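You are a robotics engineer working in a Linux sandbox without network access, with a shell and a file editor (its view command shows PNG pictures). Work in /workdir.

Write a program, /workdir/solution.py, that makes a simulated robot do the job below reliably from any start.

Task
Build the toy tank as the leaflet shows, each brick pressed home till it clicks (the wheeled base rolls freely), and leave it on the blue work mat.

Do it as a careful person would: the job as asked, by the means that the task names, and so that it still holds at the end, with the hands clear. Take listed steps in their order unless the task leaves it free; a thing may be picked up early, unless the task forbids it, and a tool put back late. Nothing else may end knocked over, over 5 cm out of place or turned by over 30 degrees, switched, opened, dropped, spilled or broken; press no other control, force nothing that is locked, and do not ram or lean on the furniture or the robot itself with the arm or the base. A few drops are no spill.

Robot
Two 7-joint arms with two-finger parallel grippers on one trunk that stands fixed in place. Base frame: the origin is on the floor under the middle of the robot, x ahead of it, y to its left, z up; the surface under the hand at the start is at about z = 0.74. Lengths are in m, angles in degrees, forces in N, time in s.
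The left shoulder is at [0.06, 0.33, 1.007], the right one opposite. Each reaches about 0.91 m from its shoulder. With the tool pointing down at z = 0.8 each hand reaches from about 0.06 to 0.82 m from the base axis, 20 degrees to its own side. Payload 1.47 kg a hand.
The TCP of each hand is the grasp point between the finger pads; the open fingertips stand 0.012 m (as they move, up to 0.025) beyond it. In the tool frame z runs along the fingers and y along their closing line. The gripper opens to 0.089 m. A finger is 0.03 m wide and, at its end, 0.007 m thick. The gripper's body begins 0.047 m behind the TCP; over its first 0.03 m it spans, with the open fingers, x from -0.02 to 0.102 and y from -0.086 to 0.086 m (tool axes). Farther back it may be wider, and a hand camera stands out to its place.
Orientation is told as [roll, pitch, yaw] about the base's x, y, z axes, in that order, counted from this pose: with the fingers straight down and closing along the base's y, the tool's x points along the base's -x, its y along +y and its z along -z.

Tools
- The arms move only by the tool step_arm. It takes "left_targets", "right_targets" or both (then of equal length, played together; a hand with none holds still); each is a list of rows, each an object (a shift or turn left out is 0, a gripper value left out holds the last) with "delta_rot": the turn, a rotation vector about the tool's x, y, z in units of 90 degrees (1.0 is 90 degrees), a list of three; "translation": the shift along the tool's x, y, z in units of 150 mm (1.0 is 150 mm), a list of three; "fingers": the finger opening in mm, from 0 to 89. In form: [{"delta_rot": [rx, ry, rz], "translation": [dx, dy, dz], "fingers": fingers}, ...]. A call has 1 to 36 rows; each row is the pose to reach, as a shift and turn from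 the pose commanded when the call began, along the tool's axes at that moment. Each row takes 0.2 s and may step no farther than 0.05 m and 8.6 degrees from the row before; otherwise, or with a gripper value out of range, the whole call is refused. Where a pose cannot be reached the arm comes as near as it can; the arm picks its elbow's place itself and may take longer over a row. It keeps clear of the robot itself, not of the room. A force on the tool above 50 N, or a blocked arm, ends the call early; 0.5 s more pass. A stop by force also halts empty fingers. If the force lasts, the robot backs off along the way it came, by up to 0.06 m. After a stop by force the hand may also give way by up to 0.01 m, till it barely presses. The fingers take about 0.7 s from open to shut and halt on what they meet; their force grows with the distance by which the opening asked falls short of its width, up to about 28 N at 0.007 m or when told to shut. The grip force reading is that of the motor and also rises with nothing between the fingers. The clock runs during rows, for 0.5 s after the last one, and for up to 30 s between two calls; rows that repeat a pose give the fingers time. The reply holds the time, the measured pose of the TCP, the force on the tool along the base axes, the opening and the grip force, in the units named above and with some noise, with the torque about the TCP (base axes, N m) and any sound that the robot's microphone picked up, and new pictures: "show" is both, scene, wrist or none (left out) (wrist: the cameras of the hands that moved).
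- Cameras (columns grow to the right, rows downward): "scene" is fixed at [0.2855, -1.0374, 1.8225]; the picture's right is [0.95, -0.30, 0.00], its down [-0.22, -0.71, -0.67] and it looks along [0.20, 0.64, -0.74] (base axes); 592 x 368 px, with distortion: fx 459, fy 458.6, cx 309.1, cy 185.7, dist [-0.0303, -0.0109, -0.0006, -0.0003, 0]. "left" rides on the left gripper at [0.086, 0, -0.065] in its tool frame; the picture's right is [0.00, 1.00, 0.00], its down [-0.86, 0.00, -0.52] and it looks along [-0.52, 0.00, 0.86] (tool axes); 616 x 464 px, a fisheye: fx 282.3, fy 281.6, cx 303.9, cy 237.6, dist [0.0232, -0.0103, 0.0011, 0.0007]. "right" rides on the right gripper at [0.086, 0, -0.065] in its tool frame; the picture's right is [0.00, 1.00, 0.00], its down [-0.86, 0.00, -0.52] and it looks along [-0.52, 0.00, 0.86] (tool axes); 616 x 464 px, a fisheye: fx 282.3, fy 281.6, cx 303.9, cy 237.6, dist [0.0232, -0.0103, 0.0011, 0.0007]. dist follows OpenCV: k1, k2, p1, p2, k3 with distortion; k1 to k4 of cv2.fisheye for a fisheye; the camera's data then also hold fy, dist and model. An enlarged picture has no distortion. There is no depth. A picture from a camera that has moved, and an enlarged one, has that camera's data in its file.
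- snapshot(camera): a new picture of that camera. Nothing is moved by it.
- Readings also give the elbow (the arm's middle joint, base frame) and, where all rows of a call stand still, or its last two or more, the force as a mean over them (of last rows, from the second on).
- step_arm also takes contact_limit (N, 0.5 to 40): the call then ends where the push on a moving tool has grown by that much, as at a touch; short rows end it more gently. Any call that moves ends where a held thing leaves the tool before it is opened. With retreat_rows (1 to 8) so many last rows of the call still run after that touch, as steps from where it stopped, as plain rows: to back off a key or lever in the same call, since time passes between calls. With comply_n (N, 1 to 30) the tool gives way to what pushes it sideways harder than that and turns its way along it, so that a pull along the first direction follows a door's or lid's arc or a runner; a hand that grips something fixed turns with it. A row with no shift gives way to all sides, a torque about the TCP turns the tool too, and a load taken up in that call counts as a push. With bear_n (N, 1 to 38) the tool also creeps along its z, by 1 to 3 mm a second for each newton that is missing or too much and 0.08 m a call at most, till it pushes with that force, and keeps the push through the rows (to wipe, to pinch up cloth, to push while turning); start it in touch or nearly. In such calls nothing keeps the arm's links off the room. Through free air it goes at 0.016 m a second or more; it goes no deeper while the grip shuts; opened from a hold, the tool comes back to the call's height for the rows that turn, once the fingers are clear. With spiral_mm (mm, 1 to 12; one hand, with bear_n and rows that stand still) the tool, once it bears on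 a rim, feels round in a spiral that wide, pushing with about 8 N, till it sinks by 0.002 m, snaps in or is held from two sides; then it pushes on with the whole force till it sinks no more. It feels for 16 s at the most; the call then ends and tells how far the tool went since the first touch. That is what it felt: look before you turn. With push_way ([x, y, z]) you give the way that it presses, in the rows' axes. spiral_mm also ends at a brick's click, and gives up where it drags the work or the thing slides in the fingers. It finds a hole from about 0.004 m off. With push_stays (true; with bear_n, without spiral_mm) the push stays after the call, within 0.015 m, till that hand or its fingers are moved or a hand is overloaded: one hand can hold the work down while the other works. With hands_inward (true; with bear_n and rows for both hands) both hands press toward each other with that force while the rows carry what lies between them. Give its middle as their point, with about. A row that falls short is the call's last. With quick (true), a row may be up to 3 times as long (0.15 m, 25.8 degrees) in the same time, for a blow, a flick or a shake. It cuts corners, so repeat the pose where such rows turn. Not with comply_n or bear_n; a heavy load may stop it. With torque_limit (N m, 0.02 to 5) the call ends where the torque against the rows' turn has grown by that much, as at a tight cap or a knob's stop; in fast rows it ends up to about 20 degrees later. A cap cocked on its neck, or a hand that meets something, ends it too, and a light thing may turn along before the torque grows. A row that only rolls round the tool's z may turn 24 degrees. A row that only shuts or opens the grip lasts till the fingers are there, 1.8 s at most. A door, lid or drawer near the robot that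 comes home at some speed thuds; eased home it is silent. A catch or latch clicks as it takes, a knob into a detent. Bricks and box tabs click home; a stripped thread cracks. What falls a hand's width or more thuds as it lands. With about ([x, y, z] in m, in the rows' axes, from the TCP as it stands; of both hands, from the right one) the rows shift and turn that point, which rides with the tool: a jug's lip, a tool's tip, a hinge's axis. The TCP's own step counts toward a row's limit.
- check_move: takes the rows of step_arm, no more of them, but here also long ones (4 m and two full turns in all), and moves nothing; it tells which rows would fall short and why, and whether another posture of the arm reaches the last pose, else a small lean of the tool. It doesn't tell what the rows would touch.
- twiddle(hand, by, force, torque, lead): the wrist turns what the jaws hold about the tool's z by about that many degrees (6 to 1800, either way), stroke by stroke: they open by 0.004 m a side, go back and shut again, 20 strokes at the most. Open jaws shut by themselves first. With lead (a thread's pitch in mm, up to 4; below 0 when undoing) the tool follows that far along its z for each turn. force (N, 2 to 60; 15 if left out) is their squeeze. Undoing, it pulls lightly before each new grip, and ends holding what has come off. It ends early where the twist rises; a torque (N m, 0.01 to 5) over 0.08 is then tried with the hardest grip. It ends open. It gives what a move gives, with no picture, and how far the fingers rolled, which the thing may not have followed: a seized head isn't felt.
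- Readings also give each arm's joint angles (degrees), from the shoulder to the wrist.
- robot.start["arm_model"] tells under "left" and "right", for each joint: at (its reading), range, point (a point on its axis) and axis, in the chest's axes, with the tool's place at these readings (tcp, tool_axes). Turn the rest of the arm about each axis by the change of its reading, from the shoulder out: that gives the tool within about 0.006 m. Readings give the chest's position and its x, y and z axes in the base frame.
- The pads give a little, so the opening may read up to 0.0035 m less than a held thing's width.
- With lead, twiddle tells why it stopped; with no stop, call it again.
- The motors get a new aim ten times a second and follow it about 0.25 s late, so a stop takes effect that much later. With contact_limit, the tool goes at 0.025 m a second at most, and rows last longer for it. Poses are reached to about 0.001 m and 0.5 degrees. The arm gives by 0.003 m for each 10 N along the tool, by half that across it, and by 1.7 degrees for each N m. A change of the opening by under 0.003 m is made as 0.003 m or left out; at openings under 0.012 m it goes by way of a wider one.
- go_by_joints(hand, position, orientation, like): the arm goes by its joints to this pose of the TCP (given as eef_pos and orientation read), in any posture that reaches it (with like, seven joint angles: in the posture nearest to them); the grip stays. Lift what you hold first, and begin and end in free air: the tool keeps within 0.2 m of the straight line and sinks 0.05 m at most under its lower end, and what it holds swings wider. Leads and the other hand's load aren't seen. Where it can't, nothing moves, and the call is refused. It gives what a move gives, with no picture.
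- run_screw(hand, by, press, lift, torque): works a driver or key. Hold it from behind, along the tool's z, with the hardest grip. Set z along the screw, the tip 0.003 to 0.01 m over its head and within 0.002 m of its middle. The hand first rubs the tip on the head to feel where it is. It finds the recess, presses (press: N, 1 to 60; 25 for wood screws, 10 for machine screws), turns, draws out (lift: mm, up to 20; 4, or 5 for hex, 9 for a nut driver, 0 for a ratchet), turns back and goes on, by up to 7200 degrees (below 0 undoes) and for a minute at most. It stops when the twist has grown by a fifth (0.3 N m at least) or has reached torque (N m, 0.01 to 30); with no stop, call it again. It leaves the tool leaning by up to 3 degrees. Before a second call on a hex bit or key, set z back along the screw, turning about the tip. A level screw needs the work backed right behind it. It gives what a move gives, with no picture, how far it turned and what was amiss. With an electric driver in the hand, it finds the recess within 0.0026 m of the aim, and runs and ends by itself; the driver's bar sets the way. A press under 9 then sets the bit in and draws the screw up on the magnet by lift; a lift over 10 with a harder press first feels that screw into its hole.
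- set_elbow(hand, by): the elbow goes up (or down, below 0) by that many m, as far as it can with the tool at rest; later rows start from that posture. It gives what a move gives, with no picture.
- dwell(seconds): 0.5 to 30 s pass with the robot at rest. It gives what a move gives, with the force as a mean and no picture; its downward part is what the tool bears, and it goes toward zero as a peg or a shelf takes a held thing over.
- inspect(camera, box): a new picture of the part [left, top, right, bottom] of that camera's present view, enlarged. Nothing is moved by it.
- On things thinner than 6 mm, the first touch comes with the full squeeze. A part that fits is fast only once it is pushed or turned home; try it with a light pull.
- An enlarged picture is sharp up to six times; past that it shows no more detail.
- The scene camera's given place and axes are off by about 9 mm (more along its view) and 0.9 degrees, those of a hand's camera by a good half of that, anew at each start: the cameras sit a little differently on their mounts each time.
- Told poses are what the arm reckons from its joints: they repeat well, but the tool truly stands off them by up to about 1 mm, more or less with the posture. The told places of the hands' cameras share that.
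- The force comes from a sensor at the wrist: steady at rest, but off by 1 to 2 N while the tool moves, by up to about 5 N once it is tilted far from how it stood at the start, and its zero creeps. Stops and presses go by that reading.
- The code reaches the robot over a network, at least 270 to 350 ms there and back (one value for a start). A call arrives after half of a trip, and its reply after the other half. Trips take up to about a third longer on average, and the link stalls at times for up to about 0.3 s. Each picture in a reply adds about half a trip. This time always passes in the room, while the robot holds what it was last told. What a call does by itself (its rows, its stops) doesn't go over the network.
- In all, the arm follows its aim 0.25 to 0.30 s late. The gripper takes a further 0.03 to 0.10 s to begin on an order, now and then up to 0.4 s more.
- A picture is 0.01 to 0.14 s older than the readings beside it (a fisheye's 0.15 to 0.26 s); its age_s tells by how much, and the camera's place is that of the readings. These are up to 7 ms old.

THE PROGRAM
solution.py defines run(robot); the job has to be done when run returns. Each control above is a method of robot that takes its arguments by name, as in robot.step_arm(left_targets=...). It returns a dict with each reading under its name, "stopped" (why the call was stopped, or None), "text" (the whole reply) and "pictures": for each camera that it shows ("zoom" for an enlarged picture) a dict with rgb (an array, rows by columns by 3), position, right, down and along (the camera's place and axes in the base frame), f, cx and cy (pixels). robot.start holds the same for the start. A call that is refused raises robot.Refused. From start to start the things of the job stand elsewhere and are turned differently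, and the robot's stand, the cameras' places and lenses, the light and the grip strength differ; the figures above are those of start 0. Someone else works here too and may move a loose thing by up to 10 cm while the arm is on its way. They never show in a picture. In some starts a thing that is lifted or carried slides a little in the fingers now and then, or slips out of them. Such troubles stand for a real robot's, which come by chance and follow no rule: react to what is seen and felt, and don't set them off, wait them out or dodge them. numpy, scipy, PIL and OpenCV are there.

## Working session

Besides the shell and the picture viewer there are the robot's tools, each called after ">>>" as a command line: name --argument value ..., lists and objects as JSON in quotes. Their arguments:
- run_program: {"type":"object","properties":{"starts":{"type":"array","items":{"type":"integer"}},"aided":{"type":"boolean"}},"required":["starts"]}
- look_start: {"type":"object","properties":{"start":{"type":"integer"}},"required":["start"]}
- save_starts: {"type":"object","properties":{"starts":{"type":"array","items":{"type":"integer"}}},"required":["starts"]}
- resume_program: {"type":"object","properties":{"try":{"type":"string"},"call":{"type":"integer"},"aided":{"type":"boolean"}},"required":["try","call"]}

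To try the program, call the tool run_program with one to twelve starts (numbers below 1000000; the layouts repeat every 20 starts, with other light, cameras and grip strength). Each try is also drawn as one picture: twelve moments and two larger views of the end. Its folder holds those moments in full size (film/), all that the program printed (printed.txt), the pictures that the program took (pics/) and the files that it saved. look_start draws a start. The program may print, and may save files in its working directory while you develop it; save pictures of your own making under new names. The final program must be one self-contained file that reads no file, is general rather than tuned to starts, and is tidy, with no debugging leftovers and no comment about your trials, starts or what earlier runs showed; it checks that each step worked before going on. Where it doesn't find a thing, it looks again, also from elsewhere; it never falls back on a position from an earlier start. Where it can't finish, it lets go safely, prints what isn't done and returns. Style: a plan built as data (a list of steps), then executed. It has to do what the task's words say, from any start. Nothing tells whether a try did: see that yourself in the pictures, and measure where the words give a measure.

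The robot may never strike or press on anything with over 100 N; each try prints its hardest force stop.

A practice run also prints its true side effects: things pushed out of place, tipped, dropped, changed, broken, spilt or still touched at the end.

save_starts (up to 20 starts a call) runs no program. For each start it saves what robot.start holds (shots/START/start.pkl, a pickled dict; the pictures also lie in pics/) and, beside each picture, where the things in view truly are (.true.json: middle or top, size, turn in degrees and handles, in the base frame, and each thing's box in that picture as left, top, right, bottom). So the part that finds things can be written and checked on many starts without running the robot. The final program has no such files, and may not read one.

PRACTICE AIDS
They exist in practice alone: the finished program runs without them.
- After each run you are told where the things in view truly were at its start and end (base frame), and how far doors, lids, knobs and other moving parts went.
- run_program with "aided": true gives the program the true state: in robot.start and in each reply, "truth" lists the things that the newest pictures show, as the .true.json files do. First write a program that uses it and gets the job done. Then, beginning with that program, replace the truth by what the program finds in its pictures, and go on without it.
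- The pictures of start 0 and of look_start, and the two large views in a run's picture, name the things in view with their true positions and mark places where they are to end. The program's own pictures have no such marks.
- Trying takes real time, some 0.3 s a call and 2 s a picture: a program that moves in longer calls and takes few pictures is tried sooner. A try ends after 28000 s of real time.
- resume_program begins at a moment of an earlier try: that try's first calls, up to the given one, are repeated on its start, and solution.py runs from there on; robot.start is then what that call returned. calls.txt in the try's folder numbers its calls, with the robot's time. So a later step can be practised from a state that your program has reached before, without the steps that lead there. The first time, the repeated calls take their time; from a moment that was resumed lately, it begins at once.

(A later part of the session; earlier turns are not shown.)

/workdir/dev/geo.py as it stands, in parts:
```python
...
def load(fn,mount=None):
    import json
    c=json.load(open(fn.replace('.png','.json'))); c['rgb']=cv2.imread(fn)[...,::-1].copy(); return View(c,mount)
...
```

```bash
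cd /workdir && cat src/50_table.py src/60_setup.py
```

```text
# ------------------------------------------------------------------------------------------ table

MAT_THICKNESS = 2.0
LEAFLET_WIDTH, LEAFLET_HEIGHT, LEAFLET_LEAN = 420.0, 270.0, 27.0
SURVEY_HEIGHT = 260.0


class Table:
    """What is known about the table and the things on it."""

    def __init__(self):
        self.height = 740.0
        self.low, self.high = np.full(2, np.inf), np.full(2, -np.inf)
        self.mat, self.mat_half = None, None
        self.leaflet = np.zeros((0, 3))
        self.loose = []
        self.tank = None
        self.strange = np.zeros((0, 3))

    def things(self):
        return self.loose + ([self.tank] if self.tank else [])

    def inside_mat(self, points):
        """How far inside the mat's rim these points are."""
        points = np.asarray(points)[..., :2]
        return (self.mat_half - np.abs((points - self.mat[:2, 3]) @ self.mat[:2, :2])).min(-1)

    def ground(self, xy):
        return self.height + MAT_THICKNESS * (self.inside_mat(xy) > 0)

    def obstacles(self, without=None):
        """Points on all that a hand must keep clear of; the table's two ends count as walls."""
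        walls = grid(np.arange(0, 1200, 20), (self.low[1] - 5, self.high[1] + 5)).reshape(-1, 3) + (0, 0, 1500)
        return np.vstack([walls, self.leaflet, self.strange] + [thing.outline() for thing in self.things() if thing is not without])

    def note_extent(self, overview):
        if overview.top.any():
            low, high = np.percentile(overview.points[overview.top][:, :2], (0.1, 99.9), axis=0)
            self.low, self.high = np.minimum(self.low, low), np.maximum(self.high, high)

    def note_mat(self, overview):
        """Tells whether the whole mat is in this overview."""
        points = overview.points[overview.mat][:, :2].astype(np.float32)
        if len(points) * overview.CELL ** 2 < 6000:
            return False
        middle, size, turn = cv2.minAreaRect(points)
        self.mat, self.mat_half = frame((*middle, self.height + MAT_THICKNESS), turn), np.array(size) / 2 + 2
        return bool(overview.seen[cv2.dilate(overview.mat.astype(np.uint8), disc(9)) > 0].all())

    def note_leaflet(self, overview):
        """Finds the leaflet by its foot: the long straight rim of what covers the table behind the mat."""
        rough = (overview.seen & ~overview.top & ~overview.mat).astype(np.uint8)
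        rough = cv2.morphologyEx(cv2.morphologyEx(rough, cv2.MORPH_CLOSE, disc(11)), cv2.MORPH_OPEN, disc(9))
        depths, sides = np.arange(90, 340, 2.0), np.arange(-420, 420, 2.0)
        best, foot = 0, None
        for turn in range(-30, 31):
            place = frame(self.mat[:3, 3], turn)
            band = sample(rough, overview.cells(apply(place, grid(depths, sides))), cv2.INTER_NEAREST).astype(float)
            rim = cv2.blur(band[8:] - band[:-8], (int(LEAFLET_WIDTH / 2), 5), borderType=cv2.BORDER_CONSTANT)
            row, column = np.unravel_index(rim.argmax(), rim.shape)
            if rim[row, column] > best:
                best, foot = rim[row, column], place @ frame((depths[row + 4], sides[column], 0))
        if best < 0.5:
            return False
        face = grid(np.arange(0, LEAFLET_HEIGHT + 1, 15), np.linspace(-0.53, 0.53, 30) * LEAFLET_WIDTH).reshape(-1, 3)
        self.leaflet = apply(foot, np.c_[face[:, 0] * np.tan(np.radians(LEAFLET_LEAN)), face[:, 1], face[:, 0]])
        dbg_log('leaflet', foot[:2, 3] - self.mat[:2, 3], yaw_of(foot), best)  # DBG
        return True

    def blobs(self, overview, covered):
        """The patches of an overview that nothing known accounts for, biggest first."""
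        known = np.zeros(covered.shape, np.uint8)
        for points in [thing.outline() for thing in self.things()] + [self.leaflet]:
            if len(points):
                known |= overview.shadow(points)
        near = norm(overview.points[..., :2] - overview.eye[:2], axis=2) < 340
        rest = covered & overview.seen & near & (cv2.dilate(overview.hull().astype(np.uint8), disc(7)) > 0)
        rest = cv2.morphologyEx((rest & (cv2.dilate(known, disc(7)) == 0)).astype(np.uint8), cv2.MORPH_OPEN, disc(9))
        _, labels, stats, _ = cv2.connectedComponentsWithStats(rest)
        return [labels == i for i in np.argsort(-stats[:, 4]) if i and stats[i, 4] * overview.CELL ** 2 > 170]

    def forget_moved(self, overview):
        bare = (overview.top | overview.mat).astype(np.uint8)
        for thing in list(self.loose):
            if sample(bare, overview.cells(apply(thing.pose, thing.kind.footprint))[None], cv2.INTER_NEAREST).mean() > 0.45:
                self.loose.remove(thing)
        if len(self.strange):
            in_sight = sample(overview.seen.astype(np.uint8), overview.cells(self.strange)[None], cv2.INTER_NEAREST)[0]
            self.strange = self.strange[(in_sight == 0) | (norm(self.strange[:, :2] - overview.eye[:2], axis=1) > 330)]

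    def look_over(self, arm, enough=None):
        """Takes stock of what the hand's camera shows from here, or of as much as is enough."""
        overview = arm.overview(self.height)
        self.note_extent(overview)
        if overview.white is None:
            return overview
        self.forget_moved(overview)
        covered = overview.covered()
        for blob in self.blobs(overview, covered):
            points = overview.points[blob]
            middle, radius = cv2.minEnclosingCircle(points[:, :2].astype(np.float32))
            view = arm.closeup((*middle, self.height), min(radius + 12, 130))
            rest = [blob]
            while rest:
                thing = identify(view, overview, rest[0], covered, self.ground, self.things(), not arm.calibrated)
                dbg_found(view, thing)  # DBG
                if thing is None or any(norm(thing.xy - other.xy) < 10 for other in self.things()):
                    self.strange = np.vstack([self.strange, overview.points[rest.pop(0)][::7] + (0, 0, 33)])
                    continue
                self.loose.append(thing)
                if enough and enough(thing):
                    return overview
                rest = [patch for patch in self.blobs(overview, covered) if (patch & np.any(rest, 0)).any()]
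        return overview


# ------------------------------------------------------------------------------------------ robot


class Worker:
    """The two arms at the table: looking round, and moving loose parts."""

    def __init__(self, robot):
        self.link = Link(robot)
        self.left, self.right = Arm(self.link, 'left'), Arm(self.link, 'right')
        self.table = Table()
        self.out = {self.left, self.right}

    def park(self, arm):
        """Takes a hand to its own side, high and out of the other's way."""
        if arm in self.out:
            y = np.clip(arm.shoulder[1] * 1.65, self.table.low[1] + 180, self.table.high[1] - 180)
            xy = arm.shoulder[0] + 260, y
            arm.travel(frame((*xy, self.table.height + SURVEY_HEIGHT), arm.azimuth(xy) + 180), self.table.obstacles())
            self.out.remove(arm)

    def go(self, arm, goal, fingers=None, without=None):
        self.park(self.left if arm is self.right else self.right)
        self.out.add(arm)
        arm.travel(goal, self.table.obstacles(without), fingers)

    def hover(self, arm, xy, yaw, height=SURVEY_HEIGHT, pitch=0):
        """Holds the open hand high over a place, or as near to it as is easy."""
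        hand = frame((xy[0], np.clip(xy[1], self.table.low[1] + 150, self.table.high[1] - 150), self.table.height + height), yaw, pitch)
        while arm.stretch(hand) > arm.upper + arm.fore - 45:
            hand = shifted(hand, 0.03 * (arm.shoulder[:2] - hand[:2, 3]))
        twist = arm.posture(hand)[1]
        hand = frame(hand[:3, 3], yaw + np.clip(twist, 30, 330) - twist, pitch)
        self.go(arm, hand, WIDEST)

    def find_mat(self):
        """Finds the table's ends, the mat and the leaflet behind it."""
        table = self.table
        for arm in (self.left, self.right):
            self.link.call('set_elbow', hand=arm.side, by=0.1)
            overview = arm.overview(table.height)
            table.note_extent(overview)
            table.note_mat(overview)
        for dx, dy in ((0, 0), (0, 0), (-40, 40), (30, -40), (-70, -80), (60, 80)):
            x, y = (500, 0) if table.mat is None else table.mat[:2, 3]
            self.hover(self.right, (x - 70 + dx, y + dy), 0, SURVEY_HEIGHT + 60, -12)
            overview = self.right.overview(table.height)
            table.note_extent(overview)
            if table.note_mat(overview) and table.note_leaflet(overview):
                dbg_overview(overview, table)  # DBG
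                return overview
        raise Trouble('the mat and the leaflet were not found')

    def feel_table(self, overview):
        """Learns the table's height by touching a bare spot of the mat."""
        room = cv2.distanceTransform(overview.mat.astype(np.uint8), cv2.DIST_L2, 5)
        x, y, _ = overview.points[np.unravel_index(np.argmax(np.minimum(room, 40) - 0.05 * self.right.distance(overview.points)), room.shape)]
        arm = self.right
        self.go(arm, frame((x, y, self.table.height + 70), arm.azimuth((x, y)) - 90), 20)
        for depth in (35, 35):
            if arm.play(line(arm.aim, raised(arm.aim, -depth), 4), contact_limit=4):
                break
        arm.move(raised(arm.aim, 5))
        if not arm.touch(9):
            raise Trouble('the mat was not felt')
        self.table.height = arm.pose[2, 3] - finger_depth(arm.opening) - MAT_THICKNESS
        arm.move(raised(arm.aim, 50))
        dbg_log('table', self.table.height, self.table.low, self.table.high)  # DBG

    def stations(self, arm):
        """Places and headings from which a hand's camera covers its side of the table."""
        x, y = self.table.mat[:2, 3]
        if arm is self.right:
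            return [((x - 20, y + dy), -90) for dy in (10, -240, -470)]
        return [((x - 20, y + dy), 90) for dy in (290, 510)]

    def calibration_poses(self, arm, thing):
        hands = [frame((*thing.xy, self.table.height + height), arm.azimuth(thing.xy) + twist) @ frame((ahead, aside, 0))
                 for twist, height, ahead, aside in ((270, 170, 0, 0), (270, 95, 30, 45), (180, 90, 0, 0), (90, 95, 30, 0))]
        obstacles = self.table.obstacles()
        fine = all(arm.reaches(hand) and arm.stretch(hand) > 200 and clearance(hand, WIDEST, obstacles) > 10 for hand in hands)
        return hands if fine and len(thing.kind.footprint) >= 15 and self.table.inside_mat(thing.xy) < -50 else None

    def calibrate(self, arm):
        """Finds how the camera sits on the hand, by looking at one big part from several sides."""
        table = self.table
        for xy, yaw in self.stations(arm)[::-1] * 2:
            known = list(table.loose)
            self.hover(arm, xy, yaw)
            table.look_over(arm, lambda thing: self.calibration_poses(arm, thing))
            seen, table.loose, table.strange = table.loose[len(known):], known, table.strange[:0]
            hands = seen and self.calibration_poses(arm, seen[-1])
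            if hands and self.calibrate_on(arm, seen[-1], hands):
                return
            arm.mount = CAMERA
        raise Trouble(f'the {arm.side} camera could not be calibrated')

    def calibrate_on(self, arm, thing, hands):
        place = frame((*thing.xy, self.table.height), yaw_of(thing.pose))
        steps = np.arange(-10, 10.1, 1.0)
        views, share = [], 0
        for hand in hands:
            self.go(arm, hand)
            view = arm.closeup(raised(place, thing.kind.height)[:3, 3], norm(thing.kind.half) + 28)
            shifts = np.vstack([(grid(steps, steps).reshape(-1, 3) + (0, 0, dz)) for dz in range(-12, 13, 3)])
            seen = view.search([place @ frame(yaw=turn) for turn in (-1.5, 0, 1.5)], thing.shape, shifts)
            seen, share = view.refine(seen, thing.shape, (9, 9, 9, 2, 2, 3))
            if share < GOOD_FIT:
                return False
            views.append((view, inv(view.camera) @ seen))
            arm.mount, place = solve_mount(views, place)
        sights = [(view, thing.shape, (), lambda x, hand=view.hand: (hand @ arm.mount @ nudge(x[:6]), place @ nudge(x[6:])))
                  for view, _ in views]
        x, share = adjust(sights, (5, 5, 5, 1, 1, 1, 5, 5, 0.02, 0.02, 0.02, 2))
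        misses = [norm((view.hand @ arm.mount @ seen)[:3, 3] - place[:3, 3]) for view, seen in views]
        arm.mount = arm.mount @ nudge(x[:6])
        arm.calibrated = max(misses) < 1.5
        dbg_log('mount', arm.side, thing.kind.name, params(inv(CAMERA) @ arm.mount), x, share, np.array(misses))  # DBG
        return arm.calibrated

    def survey(self, arms, shift=(0, 0)):
        for arm in arms:
            for xy, yaw in self.stations(arm):
                self.hover(arm, np.add(xy, shift), yaw)
                overview = self.table.look_over(arm)
                dbg_overview(overview, self.table)  # DBG


def solve_mount(views, place):
    """The camera's pose on the hand, and the part's on the table, that agree best with the views."""
    def poses(x):
        return CAMERA @ nudge(x[:6]), shifted(place, x[6:8]) @ frame(yaw=x[8])

    def misses(x):
        mount, part = poses(x)
        return np.concatenate([params(inv(part) @ view.hand @ mount @ seen) / 0.3 for view, seen in views]
                              + [x[:6] / (5, 5, 8, 0.6, 0.6, 0.6)])

    return poses(least_squares(misses, np.zeros(9), diff_step=None, x_scale=1.0).x)
```

```bash
cd /workdir && cat dev/debug.py dev/t_survey.py dev/build.py dev/mont.py; ls runs | tail -30
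```

```text
import pickle, time
np.set_printoptions(precision=2, suppress=True, linewidth=200)
DBG = dict(log=None, n=0, pics=[], t0=time.time(), link=None)
def dbg_log(*a):
    if DBG['log'] is None: DBG['log'] = open('log.txt', 'w')
    t = DBG['link'].reply['time'] if DBG['link'] else 0
    print('[%.0f|%.0f]' % (t, time.time() - DBG['t0']), *[('%.2f' % x if isinstance(x, float) else x) for x in a], file=DBG['log'], flush=True)
def dbg_reply(arm, reply):
    DBG['link'] = arm.link
    extra = [l for l in reply['text'].split('\n') if l and not l.startswith(('left_', 'right_', 'chest', 'time', 'right joints allow', 'left joints allow'))]
    extra = [l for l in extra if 'grown by' not in l and not l.startswith('stops so far')]
    if extra: dbg_log('  reply', arm.side, ' | '.join(extra)[:300])
def dbg_picture(arm, what, picture, hand, a, b):
    DBG['n'] += 1
    p = dict(picture); p['rgb'] = cv2.imencode('.png', p['rgb'])[1]
    pickle.dump(dict(side=arm.side, what=what, picture=p, hand=hand, mount=arm.mount, opening=arm.opening, a=a, b=b, t=arm.link.reply['time'], joints=arm.link.reply[arm.side + '_joint angles']), open('p%03d.pkl' % DBG['n'], 'wb'))
def dbg_guess(kind, pose, merit, score, share, shown, light):
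    dbg_log('    guess', DBG['n'], kind.name, pose[:3, 3], 'merit %.0f score %.2f share %.2f shown %.0f' % (merit, score, share, shown))
def dbg_found(view, thing):
    dbg_log('  found', DBG['n'], thing and (thing.kind.name, thing.pose[:3, 3], round(yaw_of(thing.pose), 1)))
def dbg_draw(view, items, name):
    im = np.ascontiguousarray((255 * (view.rgb / 255.) ** 0.6).astype(np.uint8))
    for i, (pose, shape) in enumerate(items):
        others = [it for j, it in enumerate(items) if j != i]
        for u in view.edges(pose, shape, others)[1]:
            cv2.circle(im, tuple(np.round(u * 16).astype(int).tolist()), 9, ((255, 0, 0), (0, 255, 255), (255, 0, 255))[i % 3], -1, cv2.LINE_AA, 4)
    cv2.imwrite('v%03d_%s.jpg' % (DBG['n'], name), im[..., ::-1], [cv2.IMWRITE_JPEG_QUALITY, 93])
def dbg_overview(o, table):
    im = np.clip(o.colours, 0, 255).astype(np.uint8); im[~o.seen] //= 3
    for m, c in ((o.top, (0, 255, 0)), (o.mat, (0, 255, 255))):
        cv2.drawContours(im, cv2.findContours(m.astype(np.uint8), cv2.RETR_LIST, cv2.CHAIN_APPROX_NONE)[0], -1, c, 1)
    for P, c in [(table.leaflet, (255, 0, 255)), (table.strange, (255, 0, 0))] + [(apply(t.pose, t.kind.footprint), (255, 255, 0)) for t in table.things()]:
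        for u in o.cells(P): cv2.circle(im, tuple(u.round().astype(int).tolist()), 1, c, -1)
    cv2.imwrite('o%03d.jpg' % DBG['n'], im[::-1, ::-1, ::-1])
def run(robot):
    w = Worker(robot)
    try:
        front = w.find_mat()
        w.hover(w.right, w.table.mat[:2,3]+(-130,0), 0, 230, -35)
        L=w.table.leaflet; w.right.closeup(L.mean(0), 260)
        for f in (0.25,0.75):
            for g in (0.3,0.72): w.right.closeup(L.reshape(-1,30,3)[int(g*18),int(f*30)], 125)
        w.feel_table(front)
        w.calibrate(w.right); w.survey([w.right])
        w.calibrate(w.left); w.survey([w.left])
        w.park(w.left)
    except Trouble as t:
        print('TROUBLE', t)
    print(len(w.table.loose), len(w.table.strange), time.time()-DBG['t0'])
    pickle.dump([(t.kind.name,t.pose) for t in w.table.loose], open('things.pkl','wb'))
"""build.py [final] [extra.py]: joins src/*.py into solution.py; 'final' strips the debug lines."""
import sys, glob, re
final = 'final' in sys.argv[1:]
text = ''.join(open(f).read() for f in sorted(glob.glob('/workdir/src/*.py')))
if final:
    text = re.sub(r'[^\n]*# DBG<.*?# DBG>\n', '', text, flags=re.S)
    text = re.sub(r'[^\n]*# DBG\n', '', text)
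else:
    text += open('/workdir/dev/debug.py').read()
    for f in sys.argv[1:]: text += '\n' + open(f).read()
compile(text, 'solution.py', 'exec')
open('/workdir/solution.py', 'w').write(text)
import sys
from PIL import Image
def mont(fs,out='/tmp/m.png',cols=3,size=None):
    ims=[Image.open(f).convert('RGB') for f in fs]
    if size: ims=[i.resize((size,int(size*i.height/i.width)),Image.LANCZOS) for i in ims]
    w=max(i.width for i in ims);h=max(i.height for i in ims)
    cols=min(cols,len(ims))
    W=Image.new('RGB',(w*cols,h*((len(ims)+cols-1)//cols)))
    for k,i in enumerate(ims): W.paste(i,((k%cols)*w,(k//cols)*h))
    W.save(out)
if __name__=='__main__':
    mont(sys.argv[3:],cols=int(sys.argv[1]),size=int(sys.argv[2]) or None)
006_start0
007_start0
008_start0
009_start0
010_start0
011_start0
012_start0
013_start0
014_start0
015_start0
016_start0
016_start12
016_start19
016_start2
016_start3
016_start4
016_start6
016_start9
017_start0
018_start2
019_start0
019_start1
019_start10
019_start3
019_start4
019_start5
019_start6
019_start7
019_start8
019_start9
```

```bash
cd /workdir && for s in 4 5 8 9 0; do echo "=== $s"; cat runs/019_start$s/printed.txt | head -3; grep -v guess runs/019_start$s/log.txt | cut -c1-210 | head -70; done 2>&1 | head -230
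```

```text
=== 4
TROUBLE the left camera could not be calibrated
13 0 237.62287259101868
[12|16] leaflet [170.53 -34.36] 6.00 0.87
[27|32]   reply right stopped in row 4 (right hand): the force on the tool changed by as much as was asked; the commanded pose now lies on the row's line, as far along as the tool got
[30|34]   reply right stopped in row 6 (right hand): the force on the tool changed by as much as was asked; the commanded pose now lies on the row's line, as far along as the tool got
[32|35] table 739.98 [ 301.5  -524.95] [856.55 702.  ]
[38|44]   found 10 ('wheeled base', array([ 614.47, -280.09,  741.53]), np.float64(110.4))
[64|73]   found 16 ('wheeled base', array([ 614.72, -279.63,  738.11]), np.float64(110.5))
[90|100]   found 22 ('dark grey 1x8 brick', array([ 371.68, -144.78,  739.  ]), np.float64(108.2))
[107|116] mount right dark grey 1x8 brick [-8.45  1.31  2.72 -0.39 -0.19  0.1 ] [-0.67 -1.48  0.22 -0.48  0.2   0.35  0.08 -0.03  0.    0.    0.   -0.17] 0.87 [1.23 0.88 0.22 0.3 ]
[115|123]   found 28 ('dark grey 1x8 brick', array([ 361.43, -147.81,  739.86]), np.float64(107.7))
[115|125]   found 29 ('beige 2x4 plate', array([524.77, -59.64, 741.83]), np.float64(38.4))
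[115|125]   found 29 ('beige round plate', array([554.66, -97.25, 742.  ]), np.float64(38.4))
[115|127]   found 30 ('beige 2x4 plate', array([398.06,  61.87, 739.97]), np.float64(94.5))
[115|127]   found 30 None
[115|129]   found 31 ('green 2x3 plate', array([ 582.4 , -163.65,  739.99]), np.float64(16.3))
[115|132]   found 32 ('light green 2x4 brick', array([651.25, 192.12, 739.32]), np.float64(32.2))
[115|133]   found 33 ('beige round plate', array([355.26, -13.98, 740.02]), np.float64(2.5))
[115|135]   found 34 ('yellow round brick', array([358.49, 170.04, 739.94]), np.float64(0.0))
[115|138]   found 35 None
[124|146]   found 37 ('wheeled base', array([ 604.69, -282.96,  739.81]), np.float64(110.3))
[124|149]   found 38 ('beige 2x4 plate', array([ 473.38, -364.58,  739.74]), np.float64(179.0))
[124|152]   found 39 ('brown round brick', array([ 556.34, -419.56,  739.97]), np.float64(45.8))
[124|154]   found 40 None
[124|156]   found 41 ('yellow round brick', array([ 366.66, -253.45,  739.97]), np.float64(0.0))
[132|161]   found 43 ('green slope', array([ 403.93, -460.66,  740.13]), np.float64(138.6))
[132|163]   found 44 None
[142|172]   found 46 ('green 2x6 brick', array([385.58, 540.62, 744.18]), np.float64(46.1))
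[167|195]   found 51 ('black 2x6 plate', array([569.09, 422.72, 742.06]), np.float64(133.3))
[171|200]   found 53 ('green 2x6 brick', array([385.3 , 540.88, 744.24]), np.float64(46.2))
[195|223]   found 58 ('light green 2x4 brick', array([750.84, 296.29, 742.33]), np.float64(39.9))
[195|225]   found 59 ('black 2x6 plate', array([569.25, 422.61, 742.18]), np.float64(133.4))
=== 5
TROUBLE the left camera could not be calibrated
12 0 216.67481350898743
[14|13] leaflet [191.02 -42.64] 9.00 0.85
[28|29]   reply right stopped in row 4 (right hand): the force on the tool changed by as much as was asked; the commanded pose now lies on the row's line, as far along as the tool got
[32|31]   reply right stopped in row 6 (right hand): the force on the tool changed by as much as was asked; the commanded pose now lies on the row's line, as far along as the tool got
[33|32] table 740.17 [ 215.1  -625.47] [753.57 538.1 ]
[38|41]   found 10 None
[38|43]   found 11 None
[38|46]   found 12 ('green slope', array([ 457.43, -355.39,  732.41]), np.float64(-98.0))
[57|64] mount right green slope [-0.23  3.66 -8.53 -0.18 -0.75 -0.02] [-0.56 -2.9  -0.33 -0.94  0.27 -0.64  0.04  0.24  0.    0.   -0.    0.72] 0.78 [0.5  0.38 0.78 0.49]
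[66|74]   found 18 ('green 2x6 brick', array([534.15,  29.2 , 740.48]), np.float64(170.1))
[66|76]   found 19 ('dark grey 1x8 brick', array([ 267.71, -141.52,  740.01]), np.float64(56.5))
[66|78]   found 20 ('black 2x6 plate', array([ 295.55, -360.48,  739.6 ]), np.float64(128.0))
[66|80]   found 21 ('green slope', array([ 449.82, -354.13,  739.55]), np.float64(-98.6))
[66|82]   found 22 ('light green 1x3 brick', array([428.37,  35.6 , 739.98]), np.float64(166.1))
[66|84]   found 23 ('yellow round brick', array([ 253.96, -273.79,  740.07]), np.float64(-0.0))
[66|86]   found 24 ('yellow round brick', array([ 307.13, -294.86,  740.06]), np.float64(-0.0))
[74|93]   found 26 ('wheeled base', array([ 561.82, -483.09,  739.72]), np.float64(6.3))
[74|95]   found 27 ('green 2x3 plate', array([ 300.94, -484.72,  739.82]), np.float64(75.6))
[74|98]   found 28 ('brown round brick', array([ 384.97, -468.78,  739.84]), np.float64(64.0))
[74|100]   found 29 ('beige round plate', array([ 563.48, -379.61,  739.99]), np.float64(60.7))
[74|102]   found 30 None
[81|109]   found 32 ('beige 2x4 plate', array([ 448.46, -611.69,  739.52]), np.float64(134.8))
[90|118]   found 34 ('black 2x6 plate', array([382.54, 264.62, 736.54]), np.float64(8.5))
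[112|136] mount left black 2x6 plate [-4.21  2.65 -7.76 -0.51 -0.07 -0.51] [ 1.2  -1.06  0.96 -0.14 -0.14 -1.1  -0.18 -0.34  0.   -0.    0.    0.95] 0.84 [2.05 0.47 1.05 0.6 ]
[116|142]   found 40 ('light green 2x4 brick', array([554.28, 172.08, 730.74]), np.float64(168.2))
[136|161] mount left light green 2x4 brick [-4.29  3.17 -7.71 -0.37 -0.11 -0.38] [ 0.98 -0.65  1.17 -0.03 -0.22 -0.4   0.2   0.06  0.   -0.   -0.    0.25] 0.83 [3.52 1.26 1.17 1.13]
[141|168]   found 46 ('beige 2x4 plate', array([384.9 , 249.12, 735.17]), np.float64(8.8))
[162|191] mount left beige 2x4 plate [-4.12  2.57 -7.7  -0.53 -0.13 -0.44] [-0.05 -2.47  0.77 -0.67  0.07 -0.44 -0.    0.08  0.   -0.    0.    0.33] 0.77 [1.91 0.19 1.05 0.79]
[167|198]   found 52 ('green 2x6 brick', array([551.09, 156.82, 730.41]), np.float64(78.2))
[187|217] mount left green 2x6 brick [-4.7   2.36 -7.72 -0.64  0.07 -0.5 ] [ 0.36 -1.35  1.17 -0.23  0.   -0.59 -0.13  0.13  0.    0.   -0.    0.51] 0.89 [3.41 0.94 1.36 1.11]
=== 8
TROUBLE the left camera could not be calibrated
9 0 181.3413553237915
[14|17] leaflet [178.79  48.71] -3.00 0.91
[30|34]   reply right stopped in row 4 (right hand): the force on the tool changed by as much as was asked; the commanded pose now lies on the row's line, as far along as the tool got
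[33|37]   reply right stopped in row 5 (right hand): the force on the tool changed by as much as was asked; the commanded pose now lies on the row's line, as far along as the tool got
[35|38] table 740.27 [ 269.4 -606.1] [813.49 578.7 ]
[40|46]   found 10 ('wheeled base', array([ 649.95, -416.34,  738.41]), np.float64(154.1))
[58|64] mount right wheeled base [ 0.3  -2.7  -3.65  0.1   0.22  0.  ] [ 0.02  0.3  -0.05  0.12 -0.02  0.08  0.01 -0.11  0.   -0.   -0.   -0.05] 0.89 [0.14 0.13 0.15 0.21]
[67|76]   found 16 ('green 2x3 plate', array([ 607.64, -274.25,  740.17]), np.float64(68.7))
[67|78]   found 16 None
[67|82]   found 17 None
[67|84]   found 18 None
[67|86]   found 19 None
[78|92]   found 21 ('wheeled base', array([ 651.55, -411.64,  740.15]), np.float64(154.2))
[78|92]   found 21 None
[78|95]   found 22 ('black 2x6 plate', array([ 331.76, -232.3 ,  740.46]), np.float64(125.0))
[78|101]   found 23 ('green slope', array([ 512.48, -309.18,  740.56]), np.float64(110.7))
[78|104]   found 24 ('beige 2x4 plate', array([ 531.06, -535.27,  739.9 ]), np.float64(141.7))
[78|107]   found 25 None
[78|109]   found 26 ('brown round brick', array([ 400.01, -333.06,  740.13]), np.float64(33.4))
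[78|112]   found 27 ('beige round plate', array([ 447.49, -468.37,  740.19]), np.float64(54.5))
[78|113]   found 28 ('yellow round brick', array([ 452.74, -418.96,  740.22]), np.float64(0.0))
[88|119]   found 30 ('dark grey 1x8 brick', array([ 373.52, -534.55,  740.49]), np.float64(77.9))
[99|129]   found 32 ('light green 2x4 brick', array([389.8 , 388.68, 735.97]), np.float64(159.7))
[117|147]   found 35 ('green 2x6 brick', array([501.67,  93.79, 736.01]), np.float64(161.1))
[132|160]   found 38 ('light green 2x4 brick', array([389.24, 388.54, 735.61]), np.float64(159.7))
[151|176]   found 41 ('green 2x6 brick', array([501.97,  93.62, 738.67]), np.float64(160.8))
=== 9
TROUBLE the left camera could not be calibrated
12 0 189.71595978736877
[13|17] leaflet [159.94   4.79] 1.00 0.75
[29|33]   reply right stopped in row 4 (right hand): the force on the tool changed by as much as was asked; the commanded pose now lies on the row's line, as far along as the tool got
[33|36]   reply right stopped in row 6 (right hand): the force on the tool changed by as much as was asked; the commanded pose now lies on the row's line, as far along as the tool got
[35|37] table 740.47 [ 353.5  -539.01] [884.97 642.9 ]
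[39|45]   found 10 ('wheeled base', array([ 648.26, -374.23,  739.1 ]), np.float64(159.6))
[57|64] mount right wheeled base [ 2.08 -1.66  4.33  0.1   0.74  0.28] [-0.5   0.1   0.01  0.06  0.14  0.17 -0.07 -0.13 -0.   -0.    0.   -0.14] 0.90 [0.15 0.17 0.17 0.26]
[67|75]   found 16 ('black 2x6 plate', array([ 604.06, -235.55,  740.27]), np.float64(24.7))
[67|76]   found 16 None
[67|79]   found 17 ('black 2x6 plate', array([429.6 ,  89.92, 740.24]), np.float64(78.6))
[67|81]   found 18 ('light green 1x3 brick', array([421.77, -25.64, 740.5 ]), np.float64(27.1))
[67|81]   found 18 None
[67|81]   found 18 None
[67|84]   found 19 ('light green 2x4 brick', array([674.87, 118.27, 740.52]), np.float64(126.5))
[67|84]   found 19 None
[67|86]   found 20 ('brown round brick', array([ 424.24, -100.36,  740.18]), np.float64(15.3))
[67|88]   found 21 None
[67|90]   found 22 ('yellow round brick', array([470.72, -96.2 , 740.38]), np.float64(0.0))
[67|92]   found 23 ('yellow round brick', array([ 439.17, -243.36,  740.35]), np.float64(0.0))
[79|97]   found 25 None
[79|99]   found 26 ('dark grey 1x8 brick', array([ 483.16, -281.13,  740.39]), np.float64(85.5))
[79|101]   found 27 ('beige 2x4 plate', array([ 468.3 , -411.65,  740.03]), np.float64(77.2))
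[79|103]   found 28 None
[79|105]   found 29 ('yellow round brick', array([ 719.44, -244.08,  740.52]), np.float64(-0.0))
[86|111]   found 31 ('wheeled base', array([ 654.18, -374.23,  740.88]), np.float64(159.7))
[86|111]   found 31 None
[86|113]   found 32 ('green 2x3 plate', array([ 551.08, -557.16,  740.27]), np.float64(141.4))
[86|115]   found 33 None
[99|125]   found 35 ('light green 2x4 brick', array([466.43, 361.84, 745.48]), np.float64(22.0))
[122|149]   found 39 ('light green 2x4 brick', array([467.73, 363.31, 745.31]), np.float64(22.2))
[141|166]   found 42 ('light green 2x4 brick', array([466.72, 362.11, 745.3 ]), np.float64(22.0))
[160|183]   found 45 ('light green 2x4 brick', array([467.72, 362.72, 745.38]), np.float64(22.2))
=== 0
14 48 202.20248460769653
[13|17] leaflet [ 206.42 -105.39] 12.00 0.95
[28|33]   reply right stopped in row 4 (right hand): the force on the tool changed by as much as was asked; the commanded pose now lies on the row's line, as far along as the tool got
[31|35]   reply right stopped in row 6 (right hand): the force on the tool changed by as much as was asked; the commanded pose now lies on the row's line, as far along as the tool got
[33|36] table 740.37 [ 308.6  -531.08] [852.63 651.75]
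[37|45]   found 10 ('dark grey 1x8 brick', array([ 618.41, -360.68,  741.75]), np.float64(72.1))
[55|65] mount right dark grey 1x8 brick [ 3.18 -2.27  0.35 -0.24 -0.46  0.23] [-0.07 -0.36  0.2  -0.12  0.01  0.09 -0.03  0.07  0.   -0.    0.   -0.1 ] 0.71 [0.21 0.15 0.44 0.28]
[64|76]   found 16 None
[64|78]   found 17 None
[64|81]   found 18 ('beige round plate', array([ 566.51, -241.28,  740.27]), np.float64(29.4))
[64|83]   found 19 None
[64|84]   found 20 None
[64|86]   found 21 None
[64|87]   found 22 None
[72|94]   found 24 None
[72|96]   found 25 None
[72|98]   found 26 None
[72|100]   found 27 None
[72|102]   found 28 None
[72|104]   found 29 None
[72|105]   found 30 None
[72|107]   found 31 None
[72|109]   found 32 None
[82|116]   found 34 ('dark grey 1x8 brick', array([ 574.59, -345.66,  740.29]), np.float64(71.8))
[82|118]   found 34 None
[82|118]   found 34 None
[82|118]   found 34 None
[82|118]   found 34 None
[82|122]   found 35 None
[82|125]   found 36 None
[82|127]   found 37 None
[82|129]   found 38 None
[82|131]   found 39 None
[82|135]   found 40 None
[100|146]   found 42 ('green 2x6 brick', array([490.27, 363.23, 747.41]), np.float64(9.4))
[122|166] mount left green 2x6 brick [-2.02 -1.98  6.5  -0.18 -0.19 -0.15] [ 0.15  0.43  0.19  0.15 -0.05  0.04 -0.02 -0.02  0.    0.   -0.   -0.06] 0.90 [0.19 0.2  0.21 0.14]
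[127|172]   found 48 ('green 2x6 brick', array([494.28, 366.39, 740.32]), np.float64(9.4))
[127|172]   found 48 None
[127|174]   found 49 ('green 2x6 brick', array([460.17, 249.73, 740.5 ]), np.float64(71.8))
[127|176]   found 50 ('black 2x6 plate', array([626.9 , 260.63, 740.36]), np.float64(151.4))
[127|178]   found 51 ('black 2x6 plate', array([473.74, 160.15, 740.79]), np.float64(95.7))
[127|181]   found 52 ('green slope', array([758.12, 200.22, 740.4 ]), np.float64(133.3))
[127|183]   found 53 ('light green 1x3 brick', array([736.37, 121.55, 740.29]), np.float64(5.5))
[127|185]   found 54 ('green slope', array([364.7 ,  50.76, 740.31]), np.float64(-152.0))
[127|187]   found 55 ('yellow round brick', array([403.94, 291.5 , 740.33]), np.float64(0.0))
[127|189]   found 56 ('yellow round brick', array([585.8 , 145.89, 740.39]), np.float64(0.0))
[127|190]   found 57 ('yellow round brick', array([468.19, 436.75, 740.31]), np.float64(0.0))
[127|192]   found 58 ('yellow round brick', array([510.79, 442.55, 740.3 ]), np.float64(0.0))
[139|198]   found 60 ('light green 2x4 brick', array([498.61, 540.03, 739.78]), np.float64(4.4))
[139|198]   found 60 None
[139|200]   found 61 None
```

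```bash
cd /workdir && cat dev/base.py | head -20; for s in 1 3 6 7 10; do grep mount runs/019_start$s/log.txt | cut -c1-200; done; grep mount runs/018_start2/log.txt | cut -c1-200; python - <<'E'
import pickle,glob,cv2,numpy as np
for s in (0,1,4):
    for f in sorted(glob.glob(f'runs/019_start{s}/p0*.pkl'))[:9]:
        d=pickle.load(open(f,'rb')); im=cv2.imdecode(d['picture']['rgb'],1)
        print(s,f[-8:],d['what'],im.shape,d['b'], round(d['picture']['f']))
E
```

```text
import numpy as np, cv2, pickle
from scipy.spatial.transform import Rotation as Rot
R0=np.diag([-1.,1,-1])
def pose(r,h):
    return np.array(r[h+'_eef_pos']), Rot.from_euler('xyz',r[h+'_orientation'],degrees=True).as_matrix()@R0
def ori(roll=0,pitch=0,yaw=0):
    return Rot.from_euler('xyz',[roll,pitch,yaw],degrees=True).as_matrix()@R0
class Bot:
    def __init__(s,robot):
        s.robot=robot; s.r=robot.start; s.n=0
    def move(s,h,p,R,fingers=None,**kw):
        p0,Ra=pose(s.r,h)
        d=Ra.T@(np.array(p)-p0); rv=Rot.from_matrix(Ra.T@R).as_rotvec(degrees=True)
        n=int(max(1,np.ceil(np.linalg.norm(d)/0.04),np.ceil(np.linalg.norm(rv)/8)))
        rows=[]
        for i in range(1,n+1):
            row={'translation':(d*i/n/0.15).tolist(),'delta_rot':(rv*i/n/90).tolist()}
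            if fingers is not None: row['fingers']=fingers
            rows.append(row)
        s.r=s.robot.step_arm(**{h+'_targets':rows},**kw)
[57|61] mount right wheeled base [ 0.09  0.18 -0.3  -0.19  0.56  0.43] [-0.17 -0.08  0.11 -0.01  0.02  0.17  0.1   0.04  0.   -0.    0.   -0.13] 0.91 [0.12 0.22 0.24 0.34]
[118|141] mount left green 2x6 brick [ 4.66 -2.29  3.29 -0.62  0.14 -0.11] [-0.35  0.17  0.22  0.05  0.06  0.37  0.13 -0.07  0.   -0.    0.   -0.41] 0.85 [0.84 0.42 0.35 0.18]
[59|62] mount right green slope [ 0.91  4.02 -6.99  0.5  -0.07  0.31] [ 0.45 -1.43 -0.04 -0.44 -0.01 -0.76 -0.52  0.32  0.    0.   -0.    0.62] 0.80 [0.64 0.31 0.77 0.54]
[152|185] mount left green 2x6 brick [  0.62  -0.13 -12.81   0.13   0.26   0.25] [-0.61 -0.28 -0.25 -0.07  0.22 -0.15 -0.   -0.15 -0.    0.    0.    0.2 ] 0.90 [0.27 0.2  0.04 0.14]
[55|63] mount right wheeled base [-1.   -2.56  6.8  -0.12  0.04  0.31] [-0.3   0.2   0.01  0.1   0.05  0.26  0.   -0.15 -0.   -0.   -0.   -0.24] 0.90 [0.09 0.15 0.22 0.18]
[114|137] mount left green 2x6 brick [-2.43  1.85  0.89 -0.71 -0.05 -0.21] [ 0.77 -1.38  1.09 -0.26 -0.14 -0.62 -0.22  0.25  0.    0.   -0.    0.45] 0.90 [3.32 1.06 1.36 0.93]
[141|165] mount left green 2x6 brick [-2.24  2.66  0.65 -0.53 -0.23  0.27] [ 0.32 -0.23 -0.11 -0.09 -0.13  0.   -0.04  0.18  0.   -0.   -0.   -0.05] 0.89 [0.43 0.21 0.47 0.22]
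[58|65] mount right wheeled base [-1.97  3.38  1.03 -0.91  0.21  0.3 ] [-0.09  0.12  0.01  0.05 -0.    0.09  0.02 -0.1   0.    0.    0.   -0.09] 0.89 [0.06 0.08 0.08 0.1 ]
[115|139] mount left green 2x6 brick [ 3.07 -5.15  8.    0.02 -0.39  0.43] [-0.32 -0.18  0.15  0.03  0.15 -0.16 -0.17  0.03 -0.   -0.    0.    0.22] 0.83 [1.07 0.46 0.4  0.36]
[59|62] mount right wheeled base [-1.69 -1.43  1.67 -0.5  -0.43  0.05] [ 0.17 -0.14  0.08 -0.04 -0.08  0.11  0.01 -0.02  0.    0.    0.   -0.11] 0.88 [0.1  0.14 0.21 0.15]
[184|204] mount left black 2x6 plate [-0.56 -2.91  0.6  -0.67  0.1  -0.66] [-0.1  -0.13  0.16 -0.04 -0.01  0.24  0.03  0.12  0.    0.   -0.   -0.29] 0.79 [1.14 0.72 0.46 0.14]
[58|48] mount right green slope [ 0.85 -0.01 -3.84  0.26  0.61  0.36] [-0.83 -0.88 -0.13 -0.33  0.31 -0.33 -0.39  0.14  0.   -0.   -0.    0.35] 0.77 [0.41 0.44 0.66 0.42]
[117|104] mount left green 2x6 brick [-1.07 -2.05 -4.89 -0.51  0.64 -0.16] [-0.24 -0.8   0.3  -0.24  0.09 -0.01 -0.01 -0.06  0.    0.   -0.    0.03] 0.91 [0.78 0.49 0.1  0.26]
0 p001.pkl wide (464, 616, 3) 0 282
0 p002.pkl wide (464, 616, 3) 0 282
0 p003.pkl wide (464, 616, 3) 0 282
0 p004.pkl zoom (616, 616, 3) 260 497
0 p005.pkl zoom (616, 616, 3) 125 1149
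0 p006.pkl zoom (616, 616, 3) 125 1132
0 p007.pkl zoom (616, 616, 3) 125 1149
0 p008.pkl zoom (616, 616, 3) 125 1102
0 p009.pkl wide (464, 616, 3) 0 282
1 p001.pkl wide (464, 616, 3) 0 282
1 p002.pkl wide (464, 616, 3) 0 282
1 p003.pkl wide (464, 616, 3) 0 282
1 p004.pkl zoom (616, 616, 3) 260 501
1 p005.pkl zoom (616, 616, 3) 125 1138
1 p006.pkl zoom (616, 616, 3) 125 1136
1 p007.pkl zoom (616, 616, 3) 125 1159
1 p008.pkl zoom (616, 616, 3) 125 1114
1 p009.pkl wide (464, 616, 3) 0 282
4 p001.pkl wide (464, 616, 3) 0 282
4 p002.pkl wide (464, 616, 3) 0 282
4 p003.pkl wide (464, 616, 3) 0 282
4 p004.pkl zoom (616, 616, 3) 260 471
4 p005.pkl zoom (616, 616, 3) 125 1093
4 p006.pkl zoom (616, 616, 3) 125 1058
4 p007.pkl zoom (616, 616, 3) 125 1078
4 p008.pkl zoom (616, 616, 3) 125 1030
4 p009.pkl wide (464, 616, 3) 0 282
```

```bash
cd /workdir && python - <<'E'
import pickle,glob,cv2,numpy as np
ims=[]
for s in (0,1,3,4,5,6,7,8,9,10):
    fs=sorted(glob.glob(f'runs/019_start{s}/p0*.pkl'))
    for f in fs:
        d=pickle.load(open(f,'rb'))
        if d['b']==260:
            im=cv2.imdecode(d['picture']['rgb'],1); ims.append(im[100:520,:,::-1]); break
ims=[cv2.resize(i,(616,420)) for i in ims]
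W=np.vstack([np.hstack(ims[i:i+3]) for i in (0,3,6)])
cv2.imwrite('/tmp/m.png',W)
E
```

```text
(no output)
```

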